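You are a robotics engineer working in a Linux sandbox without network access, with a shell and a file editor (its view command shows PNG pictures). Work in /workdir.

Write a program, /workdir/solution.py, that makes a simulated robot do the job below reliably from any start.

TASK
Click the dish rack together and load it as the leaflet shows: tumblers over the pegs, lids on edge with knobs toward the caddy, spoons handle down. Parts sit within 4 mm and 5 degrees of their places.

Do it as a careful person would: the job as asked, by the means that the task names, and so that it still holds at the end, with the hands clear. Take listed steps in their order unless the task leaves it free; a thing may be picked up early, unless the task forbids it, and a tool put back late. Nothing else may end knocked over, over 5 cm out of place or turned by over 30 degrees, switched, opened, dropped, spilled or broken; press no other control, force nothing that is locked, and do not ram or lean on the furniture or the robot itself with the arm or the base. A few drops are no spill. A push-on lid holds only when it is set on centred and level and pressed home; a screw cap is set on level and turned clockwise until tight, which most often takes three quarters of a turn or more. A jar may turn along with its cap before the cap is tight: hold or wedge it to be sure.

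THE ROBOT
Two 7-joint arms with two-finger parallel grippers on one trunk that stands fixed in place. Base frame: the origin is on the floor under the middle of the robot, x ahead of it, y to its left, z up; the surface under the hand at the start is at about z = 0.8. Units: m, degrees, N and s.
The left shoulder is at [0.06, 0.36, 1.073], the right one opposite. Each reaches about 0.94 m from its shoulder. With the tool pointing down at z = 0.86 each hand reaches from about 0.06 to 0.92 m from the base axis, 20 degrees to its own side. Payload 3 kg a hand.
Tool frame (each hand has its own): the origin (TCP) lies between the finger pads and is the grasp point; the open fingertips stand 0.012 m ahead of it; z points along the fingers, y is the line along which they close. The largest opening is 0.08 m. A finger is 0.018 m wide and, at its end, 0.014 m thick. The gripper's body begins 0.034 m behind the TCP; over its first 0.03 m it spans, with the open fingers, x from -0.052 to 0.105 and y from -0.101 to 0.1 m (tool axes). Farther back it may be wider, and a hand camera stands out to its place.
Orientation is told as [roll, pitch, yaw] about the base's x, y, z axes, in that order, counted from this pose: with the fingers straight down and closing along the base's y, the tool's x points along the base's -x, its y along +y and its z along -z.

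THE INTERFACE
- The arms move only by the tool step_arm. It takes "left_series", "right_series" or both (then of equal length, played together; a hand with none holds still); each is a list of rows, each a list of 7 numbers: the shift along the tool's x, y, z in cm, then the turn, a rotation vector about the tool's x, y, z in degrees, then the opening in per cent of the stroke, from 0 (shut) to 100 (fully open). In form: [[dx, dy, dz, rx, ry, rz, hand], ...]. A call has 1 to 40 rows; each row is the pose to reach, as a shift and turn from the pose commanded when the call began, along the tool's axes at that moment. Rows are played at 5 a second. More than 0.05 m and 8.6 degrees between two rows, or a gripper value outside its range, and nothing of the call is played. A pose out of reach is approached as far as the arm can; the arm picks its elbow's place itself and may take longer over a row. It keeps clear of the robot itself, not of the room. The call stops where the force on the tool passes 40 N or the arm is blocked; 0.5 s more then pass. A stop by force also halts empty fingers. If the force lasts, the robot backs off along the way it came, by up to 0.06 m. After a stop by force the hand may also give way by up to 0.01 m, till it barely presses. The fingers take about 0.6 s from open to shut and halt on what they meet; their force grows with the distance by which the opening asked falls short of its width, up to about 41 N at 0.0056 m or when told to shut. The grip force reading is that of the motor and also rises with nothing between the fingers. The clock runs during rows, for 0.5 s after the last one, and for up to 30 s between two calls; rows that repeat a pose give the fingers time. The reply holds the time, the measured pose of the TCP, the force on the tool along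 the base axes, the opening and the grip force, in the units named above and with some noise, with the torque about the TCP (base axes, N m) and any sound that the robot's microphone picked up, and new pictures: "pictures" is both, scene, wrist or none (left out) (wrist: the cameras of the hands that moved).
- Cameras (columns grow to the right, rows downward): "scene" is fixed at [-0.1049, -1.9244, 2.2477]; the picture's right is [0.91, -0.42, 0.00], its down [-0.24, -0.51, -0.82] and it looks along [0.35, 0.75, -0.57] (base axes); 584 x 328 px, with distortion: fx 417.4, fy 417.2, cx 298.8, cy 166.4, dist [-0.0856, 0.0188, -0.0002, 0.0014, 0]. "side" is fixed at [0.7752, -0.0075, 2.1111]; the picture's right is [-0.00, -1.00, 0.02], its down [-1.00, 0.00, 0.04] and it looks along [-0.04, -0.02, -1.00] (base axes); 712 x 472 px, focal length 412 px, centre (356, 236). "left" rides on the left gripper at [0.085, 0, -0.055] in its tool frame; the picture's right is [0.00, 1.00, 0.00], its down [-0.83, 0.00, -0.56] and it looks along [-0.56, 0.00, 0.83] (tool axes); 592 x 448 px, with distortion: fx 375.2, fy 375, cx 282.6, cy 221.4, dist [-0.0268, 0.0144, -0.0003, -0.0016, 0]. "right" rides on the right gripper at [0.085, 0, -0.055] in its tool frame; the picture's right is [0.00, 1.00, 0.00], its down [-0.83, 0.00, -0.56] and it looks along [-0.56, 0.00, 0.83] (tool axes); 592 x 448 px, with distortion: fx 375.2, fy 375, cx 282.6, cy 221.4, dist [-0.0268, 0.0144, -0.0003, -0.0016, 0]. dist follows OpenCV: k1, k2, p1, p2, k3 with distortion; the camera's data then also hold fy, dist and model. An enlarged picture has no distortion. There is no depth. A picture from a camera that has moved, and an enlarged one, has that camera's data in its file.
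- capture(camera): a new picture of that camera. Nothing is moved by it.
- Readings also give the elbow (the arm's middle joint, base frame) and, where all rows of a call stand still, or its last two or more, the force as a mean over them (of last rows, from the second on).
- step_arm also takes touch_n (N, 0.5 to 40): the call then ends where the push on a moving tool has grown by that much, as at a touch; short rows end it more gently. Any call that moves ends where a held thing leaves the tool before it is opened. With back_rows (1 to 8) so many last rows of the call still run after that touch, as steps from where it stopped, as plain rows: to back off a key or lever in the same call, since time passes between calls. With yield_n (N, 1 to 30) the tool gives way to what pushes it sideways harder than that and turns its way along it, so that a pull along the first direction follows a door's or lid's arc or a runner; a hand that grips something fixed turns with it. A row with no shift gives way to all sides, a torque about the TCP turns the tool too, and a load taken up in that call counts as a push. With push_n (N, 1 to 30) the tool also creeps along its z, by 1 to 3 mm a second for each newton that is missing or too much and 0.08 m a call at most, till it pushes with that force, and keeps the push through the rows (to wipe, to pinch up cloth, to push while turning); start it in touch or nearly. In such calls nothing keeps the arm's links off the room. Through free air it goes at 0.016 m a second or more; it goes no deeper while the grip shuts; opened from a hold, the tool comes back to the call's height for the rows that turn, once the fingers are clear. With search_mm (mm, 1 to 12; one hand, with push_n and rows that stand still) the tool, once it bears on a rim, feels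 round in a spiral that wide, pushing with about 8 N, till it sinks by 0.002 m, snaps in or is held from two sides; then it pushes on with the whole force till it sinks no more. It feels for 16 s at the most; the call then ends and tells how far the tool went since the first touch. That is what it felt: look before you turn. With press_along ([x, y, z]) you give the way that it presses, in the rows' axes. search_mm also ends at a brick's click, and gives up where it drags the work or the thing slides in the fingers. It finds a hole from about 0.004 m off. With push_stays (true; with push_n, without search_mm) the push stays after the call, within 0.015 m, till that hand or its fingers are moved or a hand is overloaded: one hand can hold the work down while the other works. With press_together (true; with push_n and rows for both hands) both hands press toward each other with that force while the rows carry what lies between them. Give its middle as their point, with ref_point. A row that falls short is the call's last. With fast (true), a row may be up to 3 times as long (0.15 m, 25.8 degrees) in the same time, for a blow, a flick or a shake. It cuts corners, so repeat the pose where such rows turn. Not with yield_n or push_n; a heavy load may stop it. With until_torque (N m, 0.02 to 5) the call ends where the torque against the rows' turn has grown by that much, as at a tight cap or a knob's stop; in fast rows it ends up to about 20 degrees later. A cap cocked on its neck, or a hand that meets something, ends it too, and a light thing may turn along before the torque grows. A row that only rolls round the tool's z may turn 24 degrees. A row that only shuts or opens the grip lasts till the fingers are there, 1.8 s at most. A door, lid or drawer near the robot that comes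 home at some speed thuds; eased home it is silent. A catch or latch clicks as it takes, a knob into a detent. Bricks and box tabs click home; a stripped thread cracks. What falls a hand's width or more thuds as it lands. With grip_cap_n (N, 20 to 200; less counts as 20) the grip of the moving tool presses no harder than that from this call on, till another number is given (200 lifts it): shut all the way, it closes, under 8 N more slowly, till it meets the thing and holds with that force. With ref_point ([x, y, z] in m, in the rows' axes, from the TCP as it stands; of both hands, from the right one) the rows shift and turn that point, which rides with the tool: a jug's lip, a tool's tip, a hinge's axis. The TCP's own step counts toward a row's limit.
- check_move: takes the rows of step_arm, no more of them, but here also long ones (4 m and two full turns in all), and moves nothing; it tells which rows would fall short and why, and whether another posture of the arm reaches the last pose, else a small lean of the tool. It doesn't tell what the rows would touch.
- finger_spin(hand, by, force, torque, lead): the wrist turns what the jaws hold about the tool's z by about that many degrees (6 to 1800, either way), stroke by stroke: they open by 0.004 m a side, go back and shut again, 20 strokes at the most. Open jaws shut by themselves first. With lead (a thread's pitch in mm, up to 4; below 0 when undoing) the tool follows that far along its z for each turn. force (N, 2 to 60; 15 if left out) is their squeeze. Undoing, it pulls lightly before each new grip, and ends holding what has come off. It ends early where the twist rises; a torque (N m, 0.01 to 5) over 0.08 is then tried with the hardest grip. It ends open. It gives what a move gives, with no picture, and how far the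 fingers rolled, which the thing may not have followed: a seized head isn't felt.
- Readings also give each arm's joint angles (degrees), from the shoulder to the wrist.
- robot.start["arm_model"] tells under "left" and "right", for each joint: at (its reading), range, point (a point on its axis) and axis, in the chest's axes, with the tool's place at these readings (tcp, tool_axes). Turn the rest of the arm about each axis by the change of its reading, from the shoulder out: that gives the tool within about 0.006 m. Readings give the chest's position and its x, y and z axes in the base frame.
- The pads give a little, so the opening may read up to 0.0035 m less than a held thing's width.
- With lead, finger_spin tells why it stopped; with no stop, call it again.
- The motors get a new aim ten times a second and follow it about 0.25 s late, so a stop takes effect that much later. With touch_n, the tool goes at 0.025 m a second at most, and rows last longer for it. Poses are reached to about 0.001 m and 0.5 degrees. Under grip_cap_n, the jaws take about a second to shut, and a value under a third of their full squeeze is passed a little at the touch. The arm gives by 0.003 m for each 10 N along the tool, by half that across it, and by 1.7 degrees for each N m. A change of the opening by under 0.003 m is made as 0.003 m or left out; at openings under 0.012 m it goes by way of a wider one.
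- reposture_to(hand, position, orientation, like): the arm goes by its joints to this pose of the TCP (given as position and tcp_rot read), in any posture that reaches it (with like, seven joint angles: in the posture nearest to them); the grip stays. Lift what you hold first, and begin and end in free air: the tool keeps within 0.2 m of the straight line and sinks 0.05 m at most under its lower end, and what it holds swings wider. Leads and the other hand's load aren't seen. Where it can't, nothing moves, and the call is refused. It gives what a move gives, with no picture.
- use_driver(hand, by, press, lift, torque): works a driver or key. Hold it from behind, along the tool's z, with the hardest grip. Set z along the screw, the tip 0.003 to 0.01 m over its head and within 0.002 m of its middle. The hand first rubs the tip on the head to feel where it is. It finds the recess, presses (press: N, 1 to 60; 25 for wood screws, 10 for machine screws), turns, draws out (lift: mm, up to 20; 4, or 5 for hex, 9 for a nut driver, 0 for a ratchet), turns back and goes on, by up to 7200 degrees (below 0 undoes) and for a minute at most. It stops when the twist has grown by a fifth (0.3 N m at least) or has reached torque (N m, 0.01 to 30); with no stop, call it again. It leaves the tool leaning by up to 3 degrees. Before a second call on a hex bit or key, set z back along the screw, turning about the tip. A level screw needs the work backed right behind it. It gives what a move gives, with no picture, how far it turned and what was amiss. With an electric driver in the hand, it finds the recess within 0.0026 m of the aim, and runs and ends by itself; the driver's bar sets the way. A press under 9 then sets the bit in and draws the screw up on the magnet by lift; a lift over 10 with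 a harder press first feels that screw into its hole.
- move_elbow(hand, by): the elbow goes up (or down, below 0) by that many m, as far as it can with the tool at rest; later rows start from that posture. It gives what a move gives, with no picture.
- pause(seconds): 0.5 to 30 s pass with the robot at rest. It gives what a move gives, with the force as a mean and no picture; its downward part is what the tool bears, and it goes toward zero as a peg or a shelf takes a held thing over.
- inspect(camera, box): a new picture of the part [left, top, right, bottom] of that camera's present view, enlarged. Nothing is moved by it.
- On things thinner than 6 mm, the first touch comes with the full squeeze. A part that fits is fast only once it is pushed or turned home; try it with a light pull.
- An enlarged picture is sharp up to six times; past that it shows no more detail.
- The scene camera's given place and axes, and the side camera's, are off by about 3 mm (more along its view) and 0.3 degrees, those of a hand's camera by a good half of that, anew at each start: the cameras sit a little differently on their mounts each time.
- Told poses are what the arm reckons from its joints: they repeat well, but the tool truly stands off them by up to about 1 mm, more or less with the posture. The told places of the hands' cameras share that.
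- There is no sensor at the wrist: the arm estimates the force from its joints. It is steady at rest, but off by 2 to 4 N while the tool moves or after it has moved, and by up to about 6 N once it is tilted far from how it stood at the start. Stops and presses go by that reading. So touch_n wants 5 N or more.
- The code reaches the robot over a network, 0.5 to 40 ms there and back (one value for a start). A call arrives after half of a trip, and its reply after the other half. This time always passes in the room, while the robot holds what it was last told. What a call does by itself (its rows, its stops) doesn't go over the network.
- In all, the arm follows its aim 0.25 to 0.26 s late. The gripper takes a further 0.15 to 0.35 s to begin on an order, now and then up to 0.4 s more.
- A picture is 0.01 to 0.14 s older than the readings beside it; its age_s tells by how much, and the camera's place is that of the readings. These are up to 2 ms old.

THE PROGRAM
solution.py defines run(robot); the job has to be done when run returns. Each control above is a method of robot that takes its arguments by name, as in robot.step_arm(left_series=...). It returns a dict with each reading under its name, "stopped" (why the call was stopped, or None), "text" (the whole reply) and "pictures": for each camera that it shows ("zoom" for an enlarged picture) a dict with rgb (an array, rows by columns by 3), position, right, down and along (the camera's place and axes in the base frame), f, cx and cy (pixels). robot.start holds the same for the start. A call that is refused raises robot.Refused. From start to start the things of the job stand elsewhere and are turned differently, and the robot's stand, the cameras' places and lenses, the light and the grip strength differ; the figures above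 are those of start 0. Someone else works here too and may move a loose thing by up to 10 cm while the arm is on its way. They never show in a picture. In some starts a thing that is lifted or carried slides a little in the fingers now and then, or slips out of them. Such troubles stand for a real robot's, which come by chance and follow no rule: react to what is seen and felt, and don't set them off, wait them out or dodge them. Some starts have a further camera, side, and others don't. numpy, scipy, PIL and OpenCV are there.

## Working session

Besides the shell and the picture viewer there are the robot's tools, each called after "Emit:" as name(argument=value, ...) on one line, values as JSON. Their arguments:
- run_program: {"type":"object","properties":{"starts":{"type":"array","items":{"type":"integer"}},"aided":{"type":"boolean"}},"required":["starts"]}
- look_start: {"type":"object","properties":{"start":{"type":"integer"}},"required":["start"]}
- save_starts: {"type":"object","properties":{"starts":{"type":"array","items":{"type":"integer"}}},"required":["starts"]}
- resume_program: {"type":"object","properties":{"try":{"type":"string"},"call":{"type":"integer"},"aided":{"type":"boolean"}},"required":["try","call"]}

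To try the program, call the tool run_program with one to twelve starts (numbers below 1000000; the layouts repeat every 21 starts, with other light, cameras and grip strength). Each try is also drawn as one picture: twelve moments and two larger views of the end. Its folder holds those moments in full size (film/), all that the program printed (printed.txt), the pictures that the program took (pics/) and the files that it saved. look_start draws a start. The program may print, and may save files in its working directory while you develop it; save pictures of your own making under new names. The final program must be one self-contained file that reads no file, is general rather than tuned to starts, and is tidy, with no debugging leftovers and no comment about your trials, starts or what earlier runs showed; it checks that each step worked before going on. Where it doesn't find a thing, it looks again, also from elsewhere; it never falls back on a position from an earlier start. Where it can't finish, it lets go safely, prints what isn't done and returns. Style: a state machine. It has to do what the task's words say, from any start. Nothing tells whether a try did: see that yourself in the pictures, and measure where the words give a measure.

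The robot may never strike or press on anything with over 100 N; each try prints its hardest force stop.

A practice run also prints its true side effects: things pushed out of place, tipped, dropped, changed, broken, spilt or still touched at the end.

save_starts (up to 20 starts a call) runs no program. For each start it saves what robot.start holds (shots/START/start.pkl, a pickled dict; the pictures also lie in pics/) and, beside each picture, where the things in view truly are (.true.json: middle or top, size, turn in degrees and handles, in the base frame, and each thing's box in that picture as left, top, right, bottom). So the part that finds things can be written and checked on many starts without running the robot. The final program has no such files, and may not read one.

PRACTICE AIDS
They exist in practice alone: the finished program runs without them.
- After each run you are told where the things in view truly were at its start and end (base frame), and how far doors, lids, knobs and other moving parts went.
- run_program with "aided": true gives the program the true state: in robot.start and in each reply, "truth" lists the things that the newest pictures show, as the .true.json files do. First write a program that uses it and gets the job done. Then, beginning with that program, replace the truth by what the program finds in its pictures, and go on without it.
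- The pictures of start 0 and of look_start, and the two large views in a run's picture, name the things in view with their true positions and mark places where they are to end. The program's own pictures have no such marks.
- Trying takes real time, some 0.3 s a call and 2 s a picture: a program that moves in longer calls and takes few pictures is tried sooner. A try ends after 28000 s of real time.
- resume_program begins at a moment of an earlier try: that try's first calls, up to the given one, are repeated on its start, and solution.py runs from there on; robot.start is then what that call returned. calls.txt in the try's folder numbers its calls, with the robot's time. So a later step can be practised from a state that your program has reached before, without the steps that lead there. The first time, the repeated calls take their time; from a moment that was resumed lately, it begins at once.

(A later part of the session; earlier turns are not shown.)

```bash
cd /workdir && wc -l src/*.py && cat src/00_head.py src/10_shapes.py src/15_parts.py
```

```text
  108 src/00_head.py
   66 src/10_shapes.py
  244 src/15_parts.py
  420 src/20_vision.py
   99 src/30_kin.py
  287 src/40_arm.py
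  460 src/50_job.py
 1684 total
"""Click the dish rack together and load it in the order of its leaflet.

A state machine (class Job) runs the steps. Things are found in the pictures of the two hand
cameras by matching outlines of known parts; grips and paths are chosen against a model of the arms
and of what stands on the table. Units: m, degrees, N. Poses are 4 x 4 matrices in the base frame.
"""
import functools
import itertools
import math
from dataclasses import dataclass, replace

import cv2
import numpy as np
from numpy.linalg import inv, norm
from scipy.linalg import eigvalsh
from scipy.sparse.csgraph import dijkstra
from scipy.spatial import ConvexHull
from scipy.spatial.distance import cdist
from scipy.spatial.transform import Rotation

TABLE, TABLE_FRONT, TABLE_LEFT = 0.8, 0.42, 0.5
LEFT_WALL, BACK_WALL = 0.64, 1.17


class Trouble(Exception):
    """A step can't go on as planned."""


# ---------------------------------------------------------------- geometry

def pose(x=0.0, y=0.0, z=0.0, rx=0.0, ry=0.0, rz=0.0):
    """A shift and turns about the fixed x, y and z axes, in that order."""
    T = np.eye(4)
    T[:3, :3] = Rotation.from_euler("xyz", [rx, ry, rz], degrees=True).as_matrix()
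    T[:3, 3] = x, y, z
    return T


def twist(step):
    """The pose of a six-vector: a shift and a rotation vector in radians."""
    T = np.eye(4)
    T[:3, :3] = Rotation.from_rotvec(step[3:6]).as_matrix()
    T[:3, 3] = step[:3]
    return T


def untwist(T):
    return np.r_[T[:3, 3], Rotation.from_matrix(T[:3, :3]).as_rotvec()]


def carry(T, points):
    """Points moved by a pose, or by each of a stack of poses."""
    shift = T[:3, 3] if T.ndim == 2 else T[..., None, :3, 3]
    return np.asarray(points, float) @ T[..., :3, :3].swapaxes(-1, -2) + shift


def shifted(T, offset):
    out = T.copy()
    out[..., :3, 3] += offset
    return out


def raised(T, height):
    return shifted(T, (0.0, 0.0, height))


def blend(A, B, share):
    return A @ twist(untwist(inv(A) @ B) * share)


def apart(A, B):
    """Distance and angle between two poses."""
    step = untwist(inv(A) @ B)
    return float(norm(step[:3])), math.degrees(norm(step[3:]))


def unit(v):
    v = np.asarray(v, float)
    return v / (norm(v, axis=-1, keepdims=True) + 1e-12)


def angle(a, b):
    return math.degrees(math.acos(np.clip(unit(a) @ unit(b), -1.0, 1.0)))


def wrap(degrees, period=360.0):
    return (degrees + period / 2) % period - period / 2


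def heading(T):
    return math.degrees(math.atan2(T[1, 0], T[0, 0]))


def roll_pitch_yaw(T):
    """A tool pose's orientation as the robot counts it."""
    R = T @ pose(ry=180)
    yaw = heading(R)
    R = pose(rz=-yaw) @ R
    return [math.degrees(math.atan2(-R[1, 2], R[1, 1])), math.degrees(math.atan2(-R[2, 0], R[0, 0])), yaw]


def lean(T):
    return angle(T[:3, 2], (0, 0, 1))


def tool(point, azimuth=0.0, tilt=0.0, flipped=False):
    """The TCP at a point, fingers down but swung by tilt toward the azimuth; the camera trails unless flipped."""
    return pose(*point, ry=-tilt, rz=azimuth) @ pose(ry=180, rz=180 if flipped else 0)


# ---------------------------------------------------------------- shapes: unions of convex pieces

def block(x, y, z, bevel=0.0):
    """Corners of a box from its ranges in mm; a single number stands for the range from minus to plus it."""
    spans = np.array([(-s, s) if np.isscalar(s) else s for s in (x, y, z)], float)
    cuts = [np.eye(3)[k] == 0 for k in range(3)] if bevel else [np.zeros(3)]
    return np.vstack([list(itertools.product(*(spans + np.outer(cut, (bevel, -bevel))))) for cut in cuts]) / 1000


def lathe(profile, x=0.0, y=0.0, sides=32):
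    """A convex turned piece from (radius, height) pairs in mm."""
    a = np.arange(sides) * 2 * math.pi / sides
    return np.vstack([np.c_[x + r * np.cos(a), y + r * np.sin(a), np.full(sides, z)] for r, z in profile]) / 1000


def slabs(profile, half):
    """An upright plate from (half width, height) pairs in mm, as a stack of convex slabs."""
    return [np.array([(s * w, t * half, z) for w, z in pair for s in (-1, 1) for t in (-1, 1)]) / 1000
            for pair in zip(profile, profile[1:]) if pair[1][1] > pair[0][1]]


def wire(path, radius):
    """A round wire along a path in mm, as a chain of rods."""
    path = np.array(path, float)
    a = np.arange(12)[:, None] * math.pi / 6
    along = unit(np.gradient(path, axis=0))
    u = unit(np.cross(along, (0, 1, 0)))
    rings = [p + radius * (np.cos(a) * s + np.sin(a) * np.cross(t, s)) for p, t, s in zip(path, along, u)]
    return [np.vstack(pair) / 1000 for pair in zip(rings, rings[1:])]


class Solid:
    """A body to keep clear of; skin holds points all over its surface."""

    def __init__(self, pieces, grain=0.012):
        self.pieces = pieces
        hulls = [ConvexHull(piece) for piece in pieces]
        planes = [np.unique(hull.equations.round(4), axis=0) for hull in hulls]
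        self.starts = np.cumsum([0] + [len(p) for p in planes[:-1]])
        self.planes = np.vstack(planes).T.astype(np.float32)
        self.corners = np.vstack(pieces)
        self.low, self.high = self.corners.min(0), self.corners.max(0)
        self.middle = (self.low + self.high) / 2
        shares = np.array([(a, b, 24 - a - b) for a in range(25) for b in range(25 - a)]) / 24
        skin = np.vstack([(shares @ hull.points[hull.simplices]).reshape(-1, 3) for hull in hulls])
        skin = skin[np.argsort(-norm(skin - self.middle, axis=1))]
        self.skin = skin[np.unique(np.floor(skin / grain), axis=0, return_index=True)[1]]

    def distance(self, points, within):
        """A lower bound of the points' distances, tight where it is less than within."""
        out = np.maximum(self.low - points, points - self.high).max(-1)
        near = out < within
        sides = points[near].astype(np.float32) @ self.planes[:3] + self.planes[3]
        out[near] = np.maximum.reduceat(sides, self.starts, axis=1).min(1)
        return out

    def hides(self, eye, points):
        """Which points lie behind the body, seen from the eye."""
        here = eye.astype(np.float32) @ self.planes[:3] + self.planes[3]
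        rise = points.astype(np.float32) @ self.planes[:3] + self.planes[3] - here + 1e-9
        crossing = -here / rise
        enter = np.maximum.reduceat(np.where(rise < 0, crossing, 0), self.starts, axis=1)
        leave = np.minimum.reduceat(np.where(rise > 0, crossing, 1), self.starts, axis=1)
        return (np.maximum(enter, 0) < np.minimum(leave, 0.995)).any(1)


# ---------------------------------------------------------------- the parts

@dataclass(frozen=True)
class Stuff:
    """A material: its ranges of the three tones, and the mix of red, green and blue that falls across its edge."""
    ranges: tuple
    edge: tuple = None

    def likeness(self, tones):
        low, high = np.array(self.ranges, np.float32).T
        return np.clip(0.5 + np.minimum(tones - low, high - tones) / (0.35, 0.14, 0.14), 0, 1).min(-1)


PALE = Stuff(((-0.2, 9), (0.18, 0.75), (-9, 0.3)), (0, 0, 1))
BLACK = Stuff(((-9, -0.65), (0.1, 0.8), (-9, 0.3)), (-0.33, -0.33, -0.33))
STEEL = Stuff(((-0.55, 9), (0.15, 0.75), (-9, 0.3)))
RED = Stuff(((-9, 9), (-9, 0), (0.55, 9)), (1, -1, 0))
BLUE = Stuff(((-9, 9), (0.75, 9), (-9, 0)), (-1, 0, 1))
MIRROR = Stuff(())


@dataclass
class Grip:
    """A tool pose in the thing's frame, the width it closes on, the opening to come with, and a handicap."""
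    T: np.ndarray
    width: float
    opening: float
    cost: float = 0.0


@dataclass
class Rest:
    """A way to lie on the table: the pose over a point of it, and the turns under which to look for that."""
    T: np.ndarray
    yaws: tuple


@dataclass(eq=False)
class Kind:
    """A type of thing.

    Marks are its visible pieces by stuff, and the screen is what of itself may hide them. Turned about its z by any
    of twins it is the same. Proof is the share of its contour that the pictures must bear out. It sinks into its seat
    by depth, and the empty hand waits hover away from it.
    """
    name: str
    solid: Solid
    marks: list = ()
    rests: list = ()
    grips: list = ()
    twins: tuple = (0, 180)
    proof: float = 0.5
    depth: float = 0.0
    hover: float = 0.1
    screen: Solid = None

    @property
    def lift(self):
        return max(self.depth + 0.035, 0.05)

    def alike(self, places):
        """The poses, for each of these, in which it fills the same room."""
        return np.array([T @ pose(rz=turn) for T in places for turn in self.twins])


@dataclass(eq=False)
class Thing:
    kind: Kind
    T: np.ndarray

    @property
    def middle(self):
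        return carry(self.T, self.kind.solid.middle)

    @property
    def foot(self):
        return np.r_[self.middle[:2], carry(self.T, self.kind.solid.corners)[:, 2].min()]

    @property
    def screens(self):
        return [Thing(Kind("screen", self.kind.screen), self.T)] if self.kind.screen else []

    def hides(self, eye, points):
        T = inv(self.T)
        return self.kind.solid.hides(carry(T, eye), carry(T, points))

    def doubles(self, other):
        """Whether it would stand inside the other, or fill much the same room as another of its kind."""
        solid, T = other.kind.solid, inv(other.T) @ self.T
        if other.kind is not self.kind:
            return solid.distance(carry(T, [self.kind.solid.middle]), 0.01)[0] < -0.004
        boxed = np.abs(carry(T, solid.skin) - solid.middle) < (solid.high - solid.low) / 2 + 0.004
        return boxed.all(1).mean() > 0.2


def pinches(point, azimuth, tilts, width, opening, cost=0.0, rise=0.0):
    """Grips at a point in mm that close across the azimuth and lean along it, with the camera on either side."""
    return [Grip(raised(tool(np.array(point) / 1000, azimuth, tilt, flipped), rise * abs(math.sin(math.radians(tilt)))),
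                 width / 1000, opening / 1000, cost + (tilt / 50) ** 2) for tilt in tilts for flipped in (False, True)]


def tray(x, y, floor, top, side, end):
    """A floor and four walls, of which side and end are the thicknesses."""
    walls = [(sorted((s * x, s * (x - side))), y) for s in (-1, 1)] + [(x, sorted((s * y, s * (y - end)))) for s in (-1, 1)]
    return [block(x, y, floor)] + [block(*wall, (floor[0], top), min(side, end) / 4) for wall in walls]


def rounded(x, y, radius, profile):
    """A box with rounded corners from (inset, height) pairs in mm."""
    return np.vstack([lathe([(radius - inset, z) for inset, z in profile], sx * (x - radius), sy * (y - radius), 16)
                      for sx in (-1, 1) for sy in (-1, 1)])


def lid(name, radius):
    def shape(sides):
        dome = [(radius - 2, 0), (radius, 2), (radius, 3.8), (0.85 * radius, 6), (0.7 * radius, 8),
                (0.4 * radius, 11.6), (10, 13.5)]
        return [lathe(profile, sides=sides) for profile in (dome, [(10.7, 13.5), (8.6, 17.4)], [(8.6, 17.4), (8.6, 22)],
                                                            [(8.6, 21), (13.1, 24.7), (13.1, 36.2), (10, 38)])]

    grips = [Grip(tool((-0.004, 0, 0.029), 0, tilt), 0.026, 0.046, ((tilt - 34) / 10) ** 2) for tilt in (26, 30, 33, 35)]
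    return Kind(name, Solid(shape(16)), [(shape(48), STEEL), (shape(32)[1:], BLACK)], [Rest(pose(), (0,))], grips, ROUND,
                proof=0.65, depth=0.036, screen=Solid([lathe([(radius - 4, 1), (radius - 4, 2.5)])], 1))


ROUND = tuple(range(0, 360, 15))
HALF_TURN, FULL_TURN = tuple(range(0, 180, 3)), tuple(range(0, 360, 4))
PEGS = [(x, y) for x in (48, -48) for y in (100, 0, -100)]
PEG = [(19.2, 14), (12.3, 53.6), (8.3, 58.8)]
PANEL_EDGE = [(80, -18), (80, 0), (100, 0), (100, 12), (96, 18), (88, 31), (85, 39), (84, 46), (84, 64), (85, 71),
              (88, 79), (96, 92), (100, 98), (100, 110), (60, 110), (60, 121), (57, 124)]
LID_SLOTS = (146, 76, 6, -64)
HOOP = [(24, 19), (27.5, 60.5), (29.5, 64.4), (33.3, 67.1), (43.5, 67.1), (47.4, 64.2), (48.9, 60.6), (54.1, 19)]
HOOPS = [rod for y in LID_SLOTS for side in (-1, 1) for foot, flare in ((8.2, 0), (-6, -7.5))
         for rod in wire([(side * x, y + foot + flare * (z - 19) / 48, z) for x, z in HOOP], 2.4)]
CUP = [(28.8, 0), (22, 78), (20, 80)]
BOWL = carry(pose(0, 0.002, 0.1355, rx=90), lathe([(22.5, -0.5), (22.5, 1), (12, 5)]) * (15.5 / 22.5, 1, 1))
LEAFLET = np.array([(x, y, z) for x, z in ((275, 0), (400, 310), (500, 0)) for y in (-210, 370)]) / 1000
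SWINGS = (-30, -15, 0, 15, 30)

BASE = Kind("base", Solid(tray(110, 180, (0, 14), 30, 5, 21) + [lathe(PEG, x, y, 8) for x, y in PEGS], 0.025),
            [([lathe(PEG, x, y, 16) for x, y in PEGS], PALE),
             ([rounded(110, 180, 12, [(2, 7.5), (0, 9.5), (0, 28.3), (2, 30.3)])], BLACK)],
            [Rest(pose(), HALF_TURN)], pinches((107.5, 0, 28), 90, SWINGS, 5, 24, rise=0.009), proof=0.65)
PANEL = Kind("panel", Solid([block(80, 5, (-18, 0)), block(100, 5, (0, 110)), block(60, 5, (110, 124))], 0.02),
             [(slabs(PANEL_EDGE, 4.5), PALE)], [Rest(pose(z=0.024), HALF_TURN)], pinches((0, 0, 114), 0, SWINGS, 10, 34),
             depth=0.018)
HOLDER = Kind("panel holder", Solid([block(90, 55, (0, 21))]))
BASKET = Kind("basket", Solid(tray(110, 180, (0, 19), 75, 7, 6) + [block(105, (-135, -131), (19, 69))]
                              + [block(sorted((s * 22, s * 56)), (y - 16, y + 11), (19, 70))
                                 for s in (-1, 1) for y in LID_SLOTS], 0.025),
              [(HOOPS, PALE), ([rounded(109.7, 179.7, 10, [(2, z), (0, z + 2), (0, z + 6), (2, z + 8)]) for z in (14, 67)]
                               + [rounded(108, 178, 10, [(0, 16), (0, 70)]), block(67, (162, 177), (0, 14)),
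                                  block(67, (-177, -162), (0, 14))], BLACK)],
              [Rest(pose(), HALF_TURN), Rest(pose(rz=180), HALF_TURN)],
              [grip for x in (-107, 107) for y in (0, -35, 35)
               for grip in pinches((x, y, 60), 90, SWINGS, 5, 30, cost=abs(y) / 10, rise=0.008)]
              + pinches((0, 177, 60), 0, SWINGS, 5, 30, cost=2, rise=0.008), (0,),
              proof=0.72, depth=0.016, screen=Solid(tray(103, 173, (0, 1), 72, 1, 1)[1:], 1))
TUMBLER = Kind("tumbler", Solid([lathe(CUP, sides=16)]),
               [([lathe(CUP)], MIRROR), ([lathe([(22.2, 76.5), (22.1, 77.7), (19.5, 80)])], STEEL)],
               [Rest(pose(), (0,))], pinches((0, 0, 67), 0, (0, 12, 24, 36), 46, 74), ROUND, depth=0.045)
LARGE_LID, SMALL_LID = lid("large lid", 75), lid("small lid", 60)
CADDY = Kind("caddy", Solid([block(102.5, sorted((s * 13, s * 18.5)), (0, 85)) for s in (-1, 1)]
                            + [block((max(x - 7, -102.5), min(x + 7, 102.5)), 13, (0, 85))
                               for x in range(-100, 101, 40)], 0.015),
             [([block(102.5, 18.5, (0, 85))], PALE)], [Rest(pose(), HALF_TURN)],
             pinches((20, 0, 82), 90, (-12, 0, 12), 14, 22) + pinches((60, 0, 82), 90, (-12, 0, 12), 14, 22, cost=0.3)
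             + pinches((0, 0, 74), 0, SWINGS, 37, 62) + pinches((-60, 0, 76), 0, (30, 45), 37, 56, cost=3),
             proof=0.8, depth=0.056)
SPOON = Kind("spoon", Solid([block(6.5, 5, (0, 92)), block(3, 2, (92, 113)), block(15.5, 4, (113, 158), 3)], 0.01),
             [([block(6.4, 4.7, (0, 92), 1.9)], RED), ([BOWL], STEEL)], [Rest(pose(0, 0.079, 0.005, rx=90), FULL_TURN)],
             [Grip(pose(0, y, z, rx=90 - tilt) @ pose(rz=turn), 0.012, 0.03, (0.088 - z) * 20) for turn in (-90, 90)
              for y, z, tilt in ((0.009, 0.088, 0), (0.009, 0.05, 0), (0.012, 0.05, 30), (0.012, 0.025, 30), (0.012, 0.07, -30))],
             (0,), depth=0.08, hover=0.055)
MAT = Kind("mat with the leaflet behind it", Solid([block(260, 190, (0, 4)), LEAFLET], 0.05))
UNSEEN = Kind("unseen things", Solid([block((380, 1200), (-900, 640), (0, 160)),
                                      block((950, 1200), (-900, -100), (0, 320))], 0.3))


@dataclass(eq=False)
class Seat:
    """A place in the leaflet: a pose on the thing in another seat.

    Counted from it, entries are the poses that the hand may aim for and leans those that a thing may settle in.
    Play is how far off it may end.
    """
    name: str
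    kind: Kind
    carrier: "Seat" = None
    offset: np.ndarray = None
    entries: list = ()
    play: tuple = (0.0035, 4.0)
    leans: tuple = (pose(),)
    thing: Thing = None
    attempts: int = 0

    @property
    def T(self):
        return self.carrier.thing.T @ self.offset

    def miss(self, thing):
        """How far the thing's middle is from its place, and by how much it is turned."""
        turn = angle(thing.T[:3, 2], self.T[:3, 2]) if self.kind.twins is ROUND else apart(thing.T, self.T)[1]
        return norm(thing.middle - carry(self.T, self.kind.solid.middle)), turn

    def handicap(self, T):
        """A thing that may go in under any turn is best set as the leaflet draws it."""
        return apart(T, self.T)[1] / 8 if len(self.entries) > 1 else 0.0

    def takes(self, thing):
        return (np.array(self.miss(thing)) < self.play).all()


def lid_seat(number, basket):
    """A lid stands on two rails. It is set down with its foot well forward, so that it settles nearly upright."""
    kind, height = (LARGE_LID, 0.0985) if number < 3 else (SMALL_LID, 0.0813)
    foot = height - 0.031
    entry = pose(0, -foot - 0.001, 0.0013, rx=-1.5) @ pose(y=foot)
    leans = [pose(0, -foot, ahead, rx=turn) @ pose(y=foot) for ahead, turn in ((0, 3), (-0.005, 10), (0.001, -7))]
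    return Seat(f"lid {number}", kind, basket, pose(0, LID_SLOTS[number - 1] / 1000, height, rx=90), [entry],
                (0.014, 14.0), leans)


def spoon_seat(number, caddy):
    leans = [pose(rx=rx, ry=ry) for rx, ry in ((0, 0), (6, 0), (-6, 0), (0, 5), (0, -5), (7, 6), (7, -6), (-7, 6), (-7, -6))]
    return Seat(f"spoon {number}", SPOON, caddy, pose(0.12 - 0.04 * number, 0, 0.005, rz=180),
                [pose(z=0.006, rz=turn) for turn in (0, -10, -20)], (0.018, 45.0), leans)


def leaflet():
    """The seats in the order in which they are filled. The caddy's bay is at the basket's -y end."""
    home = [pose(z=-0.003)]
    base = Seat("base", BASE)
    basket = Seat("basket", BASKET, base, pose(z=0.142), home)
    caddy = Seat("caddy", CADDY, basket, pose(0, -0.155, 0.019), home)
    return [base,
            *(Seat(f"end panel {n}", PANEL, base, pose(0, y, 0.032), home) for n, y in enumerate((0.1695, -0.1695), 1)),
            *(Seat(f"tumbler {n}", TUMBLER, base, pose(x / 1000, y / 1000, 0.014), home, (0.006, 5.0))
              for n, (x, y) in enumerate(PEGS, 1)),
            basket, *(lid_seat(n, basket) for n in range(1, 5)),
            caddy, *(spoon_seat(n, caddy) for n in range(1, 6))]
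```

```bash
cd /workdir && cat src/20_vision.py
```

```text
# ---------------------------------------------------------------- pictures

GLOBE = unit([p for p in itertools.product(range(-2, 3), repeat=3) if any(p)])
LYING_SLACK = (0.01, 0.01, 0.0005, 0.3, 0.3, 4)
ASLANT_SLACK = (0.004, 0.004, 0.003, 3, 3, 3)
VIEW_SLACK = (0.0004, 0.0004, 0.0004, 0.06, 0.06, 0.06)
OTHER_ARM_SLACK = (0.0015, 0.0015, 0.001, 0.2, 0.2, 0.2)


class View:
    """A picture of a hand camera, with the balls of the robot that may stand in it."""

    def __init__(self, picture, arm, balls):
        self.rgb = np.ascontiguousarray(picture["rgb"])
        self.height, self.width = self.rgb.shape[:2]
        self.focal = np.array([picture["f"], picture.get("fy", picture["f"])], float)
        self.centre = np.array([picture["cx"], picture["cy"]], float) - 0.5
        self.dist = np.array(picture.get("dist", np.zeros(5)), float)
        self.told = np.eye(4)
        axes = np.column_stack([picture[k] for k in ("right", "down", "along")])
        self.told[:3, :3] = Rotation.from_matrix(axes).as_matrix()
        self.told[:3, 3] = picture["position"]
        self.arm = arm
        self.robot_depth = np.full((self.height, self.width), np.inf, np.float32)
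        centres, radii = self.local(balls[0]), balls[1] + 0.003
        for k in np.argsort(-centres[:, 2]):
            if centres[k, 2] > 0:
                self.fill(self.robot_depth, centres[k] + radii[k] * GLOBE, centres[k, 2])

    @property
    def T(self):
        return self.told @ self.arm.mount

    def local(self, points):
        return carry(inv(self.T), points)

    def pixels(self, local):
        depth = np.maximum(local[..., 2], 0.005)
        x, y = local[..., 0] / depth, local[..., 1] / depth
        k1, k2, p1, p2, k3 = self.dist
        r = np.minimum(x * x + y * y, 1.5)
        near = r < 1.5
        bent = np.stack([x * k + near * (2 * p1 * x * y + p2 * (r + 2 * x * x)),
                         y * k + near * (p1 * (r + 2 * y * y) + 2 * p2 * x * y)], -1)
        return bent * self.focal + self.centre

    def project(self, points):
        return self.pixels(self.local(points))

    def fill(self, image, local, value):
        corners = cv2.convexHull(np.round(np.clip(self.pixels(local), -2e4, 2e4) * 8).astype(np.int32))
        cv2.fillConvexPoly(image, corners, float(value), shift=3)

    def lookup(self, image, uv):
        u, v = np.moveaxis(np.round(np.clip(uv, 0, (self.width - 1, self.height - 1))).astype(int), -1, 0)
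        return image[v, u]

    def sees(self, points, things=()):
        """Which points are in the picture and hidden neither by the robot nor by these things."""
        local = self.local(points)
        uv = self.pixels(local)
        seen = (local[..., 2] > 0.02) & (uv > 3).all(-1) & (uv < (self.width - 4, self.height - 4)).all(-1)
        seen &= self.lookup(self.robot_depth, uv) > local[..., 2]
        for thing in things:
            seen[seen] = ~thing.hides(self.T[:3, 3], points[seen])
        return seen

    def layer(self, mix):
        """The picture, smoothed a little, as a mix of its colours or, with no mix, in colour."""
        rgb = cv2.GaussianBlur(self.rgb.astype(np.float32) / 255, (0, 0), 0.7)
        return rgb if mix is None else rgb @ np.array(mix, np.float32)

    def tones(self):
        """Lightness, blueness and redness of each pixel against the bare table, as log ratios."""
        log = np.log(cv2.GaussianBlur(self.rgb.astype(np.float32), (0, 0), 1.0) + 6)
        return log @ np.array([(1 / 3, -1, 1), (1 / 3, 0, -1), (1 / 3, 1, 0)], np.float32) - self.arm.table_tone


def sample(image, uv):
    uv = uv.astype(np.float32)
    return cv2.remap(image, uv[..., 0], uv[..., 1], cv2.INTER_LINEAR, borderMode=cv2.BORDER_REPLICATE)


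def outline(view, pieces, T, others, spacing=3.0):
    """Visible points on the outer contour of the pieces: their place on the thing and their normal in the picture."""
    points, normals = [np.zeros((0, 3))], [np.zeros((0, 2))]
    covered = np.zeros((view.height, view.width), np.uint8)
    eye = inv(view.T) @ T
    for piece in pieces:
        local = carry(eye, piece)
        uv = view.pixels(local)
        if local[:, 2].min() < 0.01 or (uv.max(0) < 0).any() or (uv.min(0) > (view.width, view.height)).any():
            continue
        view.fill(covered, local, 1)
        a = cv2.convexHull(uv.astype(np.float32), returnPoints=False).ravel()
        b = np.roll(a, -1)
        edges = uv[b] - uv[a]
        lengths = norm(edges, axis=1) + 1e-9
        ends = np.cumsum(lengths)
        marks = np.arange(spacing / 2, min(ends[-1], 2e4), spacing)
        k = np.searchsorted(ends, marks)
        share = (1 - (ends[k] - marks) / lengths[k])[:, None]
        za, zb = local[a[k], 2:], local[b[k], 2:]
        share = share * za / (share * za + (1 - share) * zb)
        points.append(piece[a[k]] * (1 - share) + piece[b[k]] * share)
        normal = np.c_[edges[k, 1], -edges[k, 0]] / lengths[k, None]
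        normals.append(normal * np.sign(((uv[a[k]] - uv.mean(0)) * normal).sum(1))[:, None])
    points, normals = np.vstack(points), np.vstack(normals)
    beside = view.pixels(carry(eye, points)) + 2.0 * normals
    outer = np.flatnonzero(view.lookup(covered, beside) == 0)
    outer = outer[np.unique(np.floor(beside[outer] / (0.8 * spacing)) @ (1, 1e5), return_index=True)[1]]
    outer = outer[view.sees(carry(T, points[outer]), others)]
    return points[outer], normals[outer]


def edge_offsets(image, uv, normals, reach):
    """How far along each normal the picture's edge lies, and how strong it is."""
    steps = np.arange(-reach - 1.5, reach + 1.6, 0.5)
    tangents = normals[:, ::-1] * (1, -1)
    line = uv[:, None] + steps[None, :, None] * normals[:, None]
    profile = sum(sample(image, line + side * tangents[:, None]) for side in (-1.3, 0, 1.3)) / 3
    fall = profile[:, :-4] - profile[:, 4:]
    fall = norm(fall, axis=-1) / 1.4 if fall.ndim == 3 else fall
    steps = steps[2:-2]
    peak = (fall[:, 1:-1] >= fall[:, :-2]) & (fall[:, 1:-1] > fall[:, 2:])
    k = 1 + np.argmax(peak * fall[:, 1:-1] * np.exp(-0.5 * (steps[1:-1] / reach) ** 2), axis=1)
    rows = np.arange(len(k))
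    before, here, after = fall[rows, k - 1], fall[rows, k], fall[rows, k + 1]
    offset = steps[k] + np.clip(0.25 * (after - before) / np.maximum(2 * here - before - after, 1e-6), -0.5, 0.5)
    return offset, np.maximum(here, 0) * peak[rows, k - 1]


@dataclass
class Guess:
    """Things that, as one body, may be off by slack (m and degrees) along and about the axes of a frame."""
    things: list
    slack: tuple
    frame: np.ndarray = None

    def __post_init__(self):
        if self.frame is None:
            self.frame = pose(*self.things[0].middle)

    def move(self, step):
        return self.frame @ twist(step) @ inv(self.frame)


@dataclass
class Match:
    """The move that fits and the share of the contour that the pictures bear out.

    Weakest is that share among the stretches of contour that fix the least certain level direction.
    """
    move: np.ndarray
    support: float = 0.0
    weakest: float = 0.0


def fit(views, guesses, others=(), exact=None, reach=0.006):
    """Find how the guessed things must move for their marks to lie on the edges in the pictures.

    Every view but the exact one may be a little off as a whole, the more so if it is the other arm's.
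    """
    movers = guesses + [Guess([], (0,) * 6 if view is exact else VIEW_SLACK if exact is None or view.arm is exact.arm
                              else OTHER_ARM_SLACK, guesses[0].frame) for view in views]
    others = [other for other in others if all(other not in guess.things for guess in guesses)]
    sigma = np.concatenate([np.r_[mover.slack[:3], np.radians(mover.slack[3:])] for mover in movers]) + 1e-7
    offset = np.zeros((len(movers), 6))
    layer = functools.cache(View.layer)
    for reach in reach / 2 ** np.arange(round(math.log2(reach / 0.0004))):
        moves = [np.array([mover.move(now + step) for step in 1e-5 * np.eye(7, 6, -1)])
                 for mover, now in zip(movers, offset)]
        parts = [(g, thing.T, Thing(thing.kind, moves[g][0] @ thing.T))
                 for g, guess in enumerate(guesses) for thing in guess.things]
        rows, facts, swelling = [], [], []
        for (g, guessed, thing), (v, view) in itertools.product(parts, enumerate(views, len(guesses))):
            screens = others + thing.screens + [other for _, _, other in parts if other is not thing]
            T = moves[v][0] @ thing.T
            for pieces, stuff in thing.kind.marks:
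                points, normals = outline(view, pieces, T, screens)
                if len(points) < 6:
                    continue
                local = view.local(carry(T, points))
                uv, zoom = view.pixels(local), view.focal[0] / np.median(local[:, 2])
                span = float(np.clip(reach * zoom, 2.5, 20))
                miss, strength = edge_offsets(layer(view, stuff.edge), uv, normals, span)
                row = np.zeros((len(miss), len(movers), 6))
                for k, nudged in ((g, moves[v][0] @ moves[g][1:] @ guessed), (v, moves[v][1:] @ thing.T)):
                    row[:, k] = ((view.project(carry(nudged, points)) - uv) * normals).sum(2).T * 1e5
                rows.append(row.reshape(len(miss), -1))
                facts.append(np.broadcast_arrays(miss, np.clip(strength / 0.04 - 0.3, 0, 1), span / 3.5, g))
                swelling.append(0.2 + 0.0002 * zoom)
        if not rows:
            return [Match(np.eye(4)) for _ in guesses]
        miss, weight, scale, owner = np.hstack(facts)
        J = np.c_[np.vstack(rows), np.repeat(np.eye(len(rows)), [len(row) for row in rows], 0)]
        stiffness = np.r_[sigma, swelling] ** -2
        pull = stiffness * np.r_[offset.ravel(), np.zeros(len(rows))]
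        step = np.zeros(J.shape[1])
        for _ in range(8):
            w = 0.1 * weight / (scale ** 2 + (miss - J @ step) ** 2)
            step = np.linalg.solve(J.T * w @ J + np.diag(stiffness), J.T * w @ miss - pull)
        offset = offset + step[:offset.size].reshape(-1, 6)
    borne = weight * (np.abs(miss - J @ step) < 1.4 * scale)
    matches = []
    for g, guess in enumerate(guesses):
        level = unit(J[owner == g, 6 * g:6 * g + 3]) @ guess.frame[:2, :3].T
        shares = eigvalsh(level.T * borne[owner == g] @ level, level.T @ level + np.eye(2))
        matches.append(Match(guess.move(offset[g]), borne[owner == g].sum() / max(len(level), 1), shares[0]))
    return matches


def settle(views, thing, others, slack, exact=None):
    """Fit a thing that stands level or, if that is borne out clearly better, lies aslant as on the mat's edge."""
    match, = fit(views, [Guess([thing], slack)], others, exact)
    if match.support < 0.8:
        aslant, = fit(views, [Guess([thing], ASLANT_SLACK)], others, exact)
        match = aslant if aslant.support > match.support + 0.1 else match
    return match


# ---------------------------------------------------------------- the table seen from above

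class Plan:
    """A grid over the table, in which pictures are redrawn as if seen from straight above."""

    def __init__(self, grain, low=(0.36, -0.92), high=(1.2, 0.66)):
        self.grain, self.low = grain, np.array(low)
        self.xy = np.stack(np.meshgrid(*(np.arange(a, b, grain) for a, b in zip(low, high)), indexing="ij"), -1)

    def locate(self, view, height):
        """The pixels of the grid's points at a height, and which of them the view sees steeply enough."""
        points = np.dstack([self.xy, np.full(self.xy.shape[:2], TABLE + height)])
        seen = view.T[2, 3] - TABLE > 0.6 * norm(points - view.T[:3, 3], axis=-1)
        uv = np.zeros(self.xy.shape, np.float32)
        uv[seen] = view.project(points[seen])
        seen[seen] = view.sees(points[seen])
        return uv, seen

    def redraw(self, view, image):
        uv, seen = self.locate(view, 0.0)
        return sample(image, uv), seen


def grain_matches(plan, first, second):
    """Places where a patch of the table's grain lies in two redrawn pictures."""
    (a, seen_a), (b, seen_b) = first, second
    both = cv2.erode((seen_a & seen_b).astype(np.uint8), np.ones((37, 37)), borderValue=0)
    pairs = []
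    for i, j in np.argwhere(both[::28, ::28]) * 28:
        score = cv2.matchTemplate(b[i - 18:i + 19, j - 18:j + 19], a[i - 11:i + 12, j - 11:j + 12],
                                  cv2.TM_CCOEFF_NORMED)
        u, v = np.unravel_index(score.argmax(), score.shape)
        if score[u, v] > 0.75 and 0 < u < 14 and 0 < v < 14:
            peak = score[u - 1:u + 2, v - 1:v + 2]
            slope = np.array([peak[2, 1] - peak[0, 1], peak[1, 2] - peak[1, 0]]) / 2
            skew = (peak[0, 2] + peak[2, 0] - peak[0, 0] - peak[2, 2]) / 4
            bend = np.array([[2 * peak[1, 1] - peak[0, 1] - peak[2, 1], skew],
                             [skew, 2 * peak[1, 1] - peak[1, 0] - peak[1, 2]]])
            if np.linalg.eigvalsh(bend)[0] > 0.04:
                pairs.append((plan.xy[i, j], plan.xy[i, j] + plan.grain * (np.linalg.solve(bend, slope) + (u - 7, v - 7))))
    return np.array(pairs).reshape(-1, 2, 2)


def calibrate(views, arms):
    """Correct the cameras' mounts so that all pictures agree on where the table's grain lies."""
    plan = Plan(0.0012)
    drawn = [plan.redraw(view, view.layer(BLACK.edge)) for view in views]
    unknowns = 6 * (len(arms) + len(views))
    rows, misses = [np.zeros((0, unknowns))], [np.zeros(0)]
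    for a, b in itertools.combinations(range(len(views)), 2):
        pairs = grain_matches(plan, drawn[a], drawn[b])
        J = np.zeros((len(pairs), 2, unknowns))
        for k, spots, sign in ((a, pairs[:, 0], 1), (b, pairs[:, 1], -1)):
            rays = views[k].local(np.c_[spots, np.full(len(spots), TABLE)])
            for n, step in enumerate(1e-5 * np.eye(6)):
                T = views[k].T @ twist(step)
                along = rays @ T[:3, :3].T
                moved = T[:2, 3] + along[:, :2] * (TABLE - T[2, 3]) / along[:, 2:]
                for first in (arms.index(views[k].arm), len(arms) + k):
                    J[:, :, 6 * first + n] += sign * (moved - spots) * 1e5
        rows.append(J.reshape(-1, unknowns))
        misses.append((pairs[:, 1] - pairs[:, 0]).ravel())
    J, miss = np.vstack(rows), np.concatenate(misses)
    sigma = np.r_[np.tile(np.repeat([0.0018, 0.003], 3), len(arms)), np.tile(np.repeat([0.0003, 0.0004], 3), len(views))]
    fix = np.zeros(unknowns)
    for scale in np.geomspace(0.003, 0.0003, 10):
        w = 0.3 * scale ** 2 / (scale ** 2 + (miss - J @ fix) ** 2) ** 2
        fix = np.linalg.solve(J.T * w @ J + np.diag(sigma ** -2), J.T * w @ miss)
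    for k, arm in enumerate(arms):
        arm.mount = arm.mount @ twist(fix[6 * k:6 * k + 6])


def balance(views, arms):
    """Take each camera's colour of the bare table, which is the commonest warm tone on it."""
    plan = Plan(0.008, (0.44, -0.65), (0.95, 0.48))
    for arm in arms:
        drawn = [plan.redraw(view, view.tones()) for view in views if view.arm is arm]
        tones = np.vstack([tone[seen] for tone, seen in drawn])
        warm = np.abs(tones[:, 1] - np.percentile(tones[:, 1], 22)) < 0.12
        arm.table_tone = arm.table_tone + np.median(tones[warm], 0)


# ---------------------------------------------------------------- finding things

LEVEL = 0.008


@functools.cache
def probes(kind, rest):
    """For each coloured mark of a thing in one of its rests: points just inside it and points beside it."""
    rng, found = np.random.default_rng(0), []
    for pieces, stuff in kind.marks:
        if stuff.ranges:
            solid = Solid([carry(kind.rests[rest].T, piece) for piece in pieces], 1.0)
            points = rng.uniform(solid.low - (0.012, 0.012, 0), solid.high + (0.012, 0.012, 0), (12000, 3))
            gap = solid.distance(points, 0.02)
            inside, outside = (gap < -0.001) & (gap > -0.008), (gap > 0.005) & (gap < 0.011)
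            found.append((stuff, points[inside][:100], points[outside][:100]))
    return found


class Scan:
    """Pictures of a part of the table, searched for things by the stuff that they are made of."""

    def __init__(self, views, known=(), low=(0.38, -0.85), high=(1.12, 0.62)):
        self.views, self.known = views, []
        self.plan = Plan(0.005, np.subtract(low, 0.3), np.add(high, 0.3))
        self.tones = [view.tones() for view in views]
        self.levels = {}
        for thing in known:
            self.explain(thing)

    def explain(self, thing):
        """Blank the pixels that a known thing accounts for."""
        self.known.append(thing)
        for (view, tones), (pieces, stuff) in itertools.product(zip(self.views, self.tones), thing.kind.marks):
            covered = np.zeros(tones.shape[:2], np.uint8)
            for piece in pieces:
                local = view.local(carry(thing.T, piece))
                if local[:, 2].min() > 0.01:
                    view.fill(covered, local, 1)
            covered = cv2.dilate(covered, np.ones((5, 5))) > 0
            if stuff.ranges:
                covered[covered] = stuff.likeness(tones[covered]) > 0.2
            tones[covered] = -99

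    def share(self, stuff, level):
        """How much the points at one height look like the stuff: on average, and in the view that shows it least."""
        if level not in self.levels:
            drawn = [self.plan.locate(view, level * LEVEL) for view in self.views]
            self.levels[level] = [(np.flatnonzero(seen), uv[seen]) for uv, seen in drawn]
        shape = self.plan.xy.shape[:2]
        total, count, least = np.zeros((3, shape[0] * shape[1]), np.float32) + np.float32([[0], [0.4], [1]])
        for view, tones, (cells, uv) in zip(self.views, self.tones, self.levels[level]):
            like = stuff.likeness(view.lookup(tones, uv))
            total[cells] += like
            count[cells] += 1
            least[cells] = np.minimum(least[cells], like)
        least[count < 1] = 0.3
        return (total / count).reshape(shape), least.reshape(shape)

    def candidates(self, kind, rest):
        """Scores and poses at which the colours fit a thing in one of its rests."""
        share = functools.cache(self.share)
        rows, columns = np.subtract(self.plan.xy.shape[:2], 120)
        best, turns = np.zeros((2, rows, columns), np.float32)
        for yaw in kind.rests[rest].yaws:
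            score = np.ones((rows, columns), np.float32)
            for stuff, *sides in probes(kind, rest):
                inside, outside = sums = np.zeros((2, rows, columns), np.float32)
                for side, points in enumerate(sides):
                    cells = np.round(carry(pose(z=0.002, rz=yaw), points) / (self.plan.grain, self.plan.grain, LEVEL))
                    for i, j, level in np.clip(cells, -60, 60).astype(int) + (60, 60, 0):
                        sums[side] += share(stuff, level)[side][i:i + rows, j:j + columns]
                    sums[side] /= len(points)
                score *= inside * np.maximum(1 - outside, 0) ** 0.25
            turns[score > best] = yaw
            best = np.maximum(best, score)
        best **= 1 / len(probes(kind, rest))
        return [(best[i, j], pose(*self.plan.xy[i + 60, j + 60], TABLE, rz=turns[i, j]) @ kind.rests[rest].T)
                for i, j in np.argwhere((best == cv2.dilate(best, np.ones((7, 7)))) & (best > 0.25))]

    def floor(self, T):
        """The height of the mat if the pose lies over it."""
        spots = [carry(inv(thing.T), T[:3, 3]) * (1, 1, 0) for thing in self.known if thing.kind is MAT]
        return 0.004 if any(MAT.solid.distance(spot[None], 0.01)[0] < 0.0001 for spot in spots) else 0.0

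    def find(self, kind, count):
        """Add up to count further things of a kind whose colours and contours the pictures bear out."""
        if not count:
            return
        candidates = [pair for rest in range(len(kind.rests)) for pair in self.candidates(kind, rest)]
        fitted = []
        for score, T in sorted(candidates, key=lambda pair: -pair[0])[:count + 5]:
            thing = Thing(kind, raised(T, self.floor(T)))
            for _ in range(3):
                match, = fit(self.views, [Guess([thing], LYING_SLACK)], self.known, reach=0.016)
                before, thing.T = thing.T, match.move @ thing.T
                if apart(before, thing.T)[0] < 0.008:
                    break
            if 0.3 < match.support < 0.8:
                match = settle(self.views, thing, self.known, LYING_SLACK)
                thing.T = match.move @ thing.T
            fitted.append((match.support, score, thing))
        for support, score, thing in sorted(fitted, key=lambda entry: -entry[0] - 1.5 * entry[1]):
            if count and support > kind.proof and not any(thing.doubles(other) for other in self.known):
                self.explain(thing)
                count -= 1

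    def find_mat(self):
        """The mat, as the rectangle round the largest blue patch."""
        _, patches, stats, _ = cv2.connectedComponentsWithStats((self.share(BLUE, 0)[0] > 0.45).astype(np.uint8))
        if stats[1:, cv2.CC_STAT_AREA].max(initial=0) * self.plan.grain ** 2 > 0.05:
            patch = self.plan.xy[patches == 1 + stats[1:, cv2.CC_STAT_AREA].argmax()]
            middle, _, turn = cv2.minAreaRect(patch.astype(np.float32))
            self.explain(Thing(MAT, pose(*middle, TABLE, rz=wrap(turn, 90))))
```

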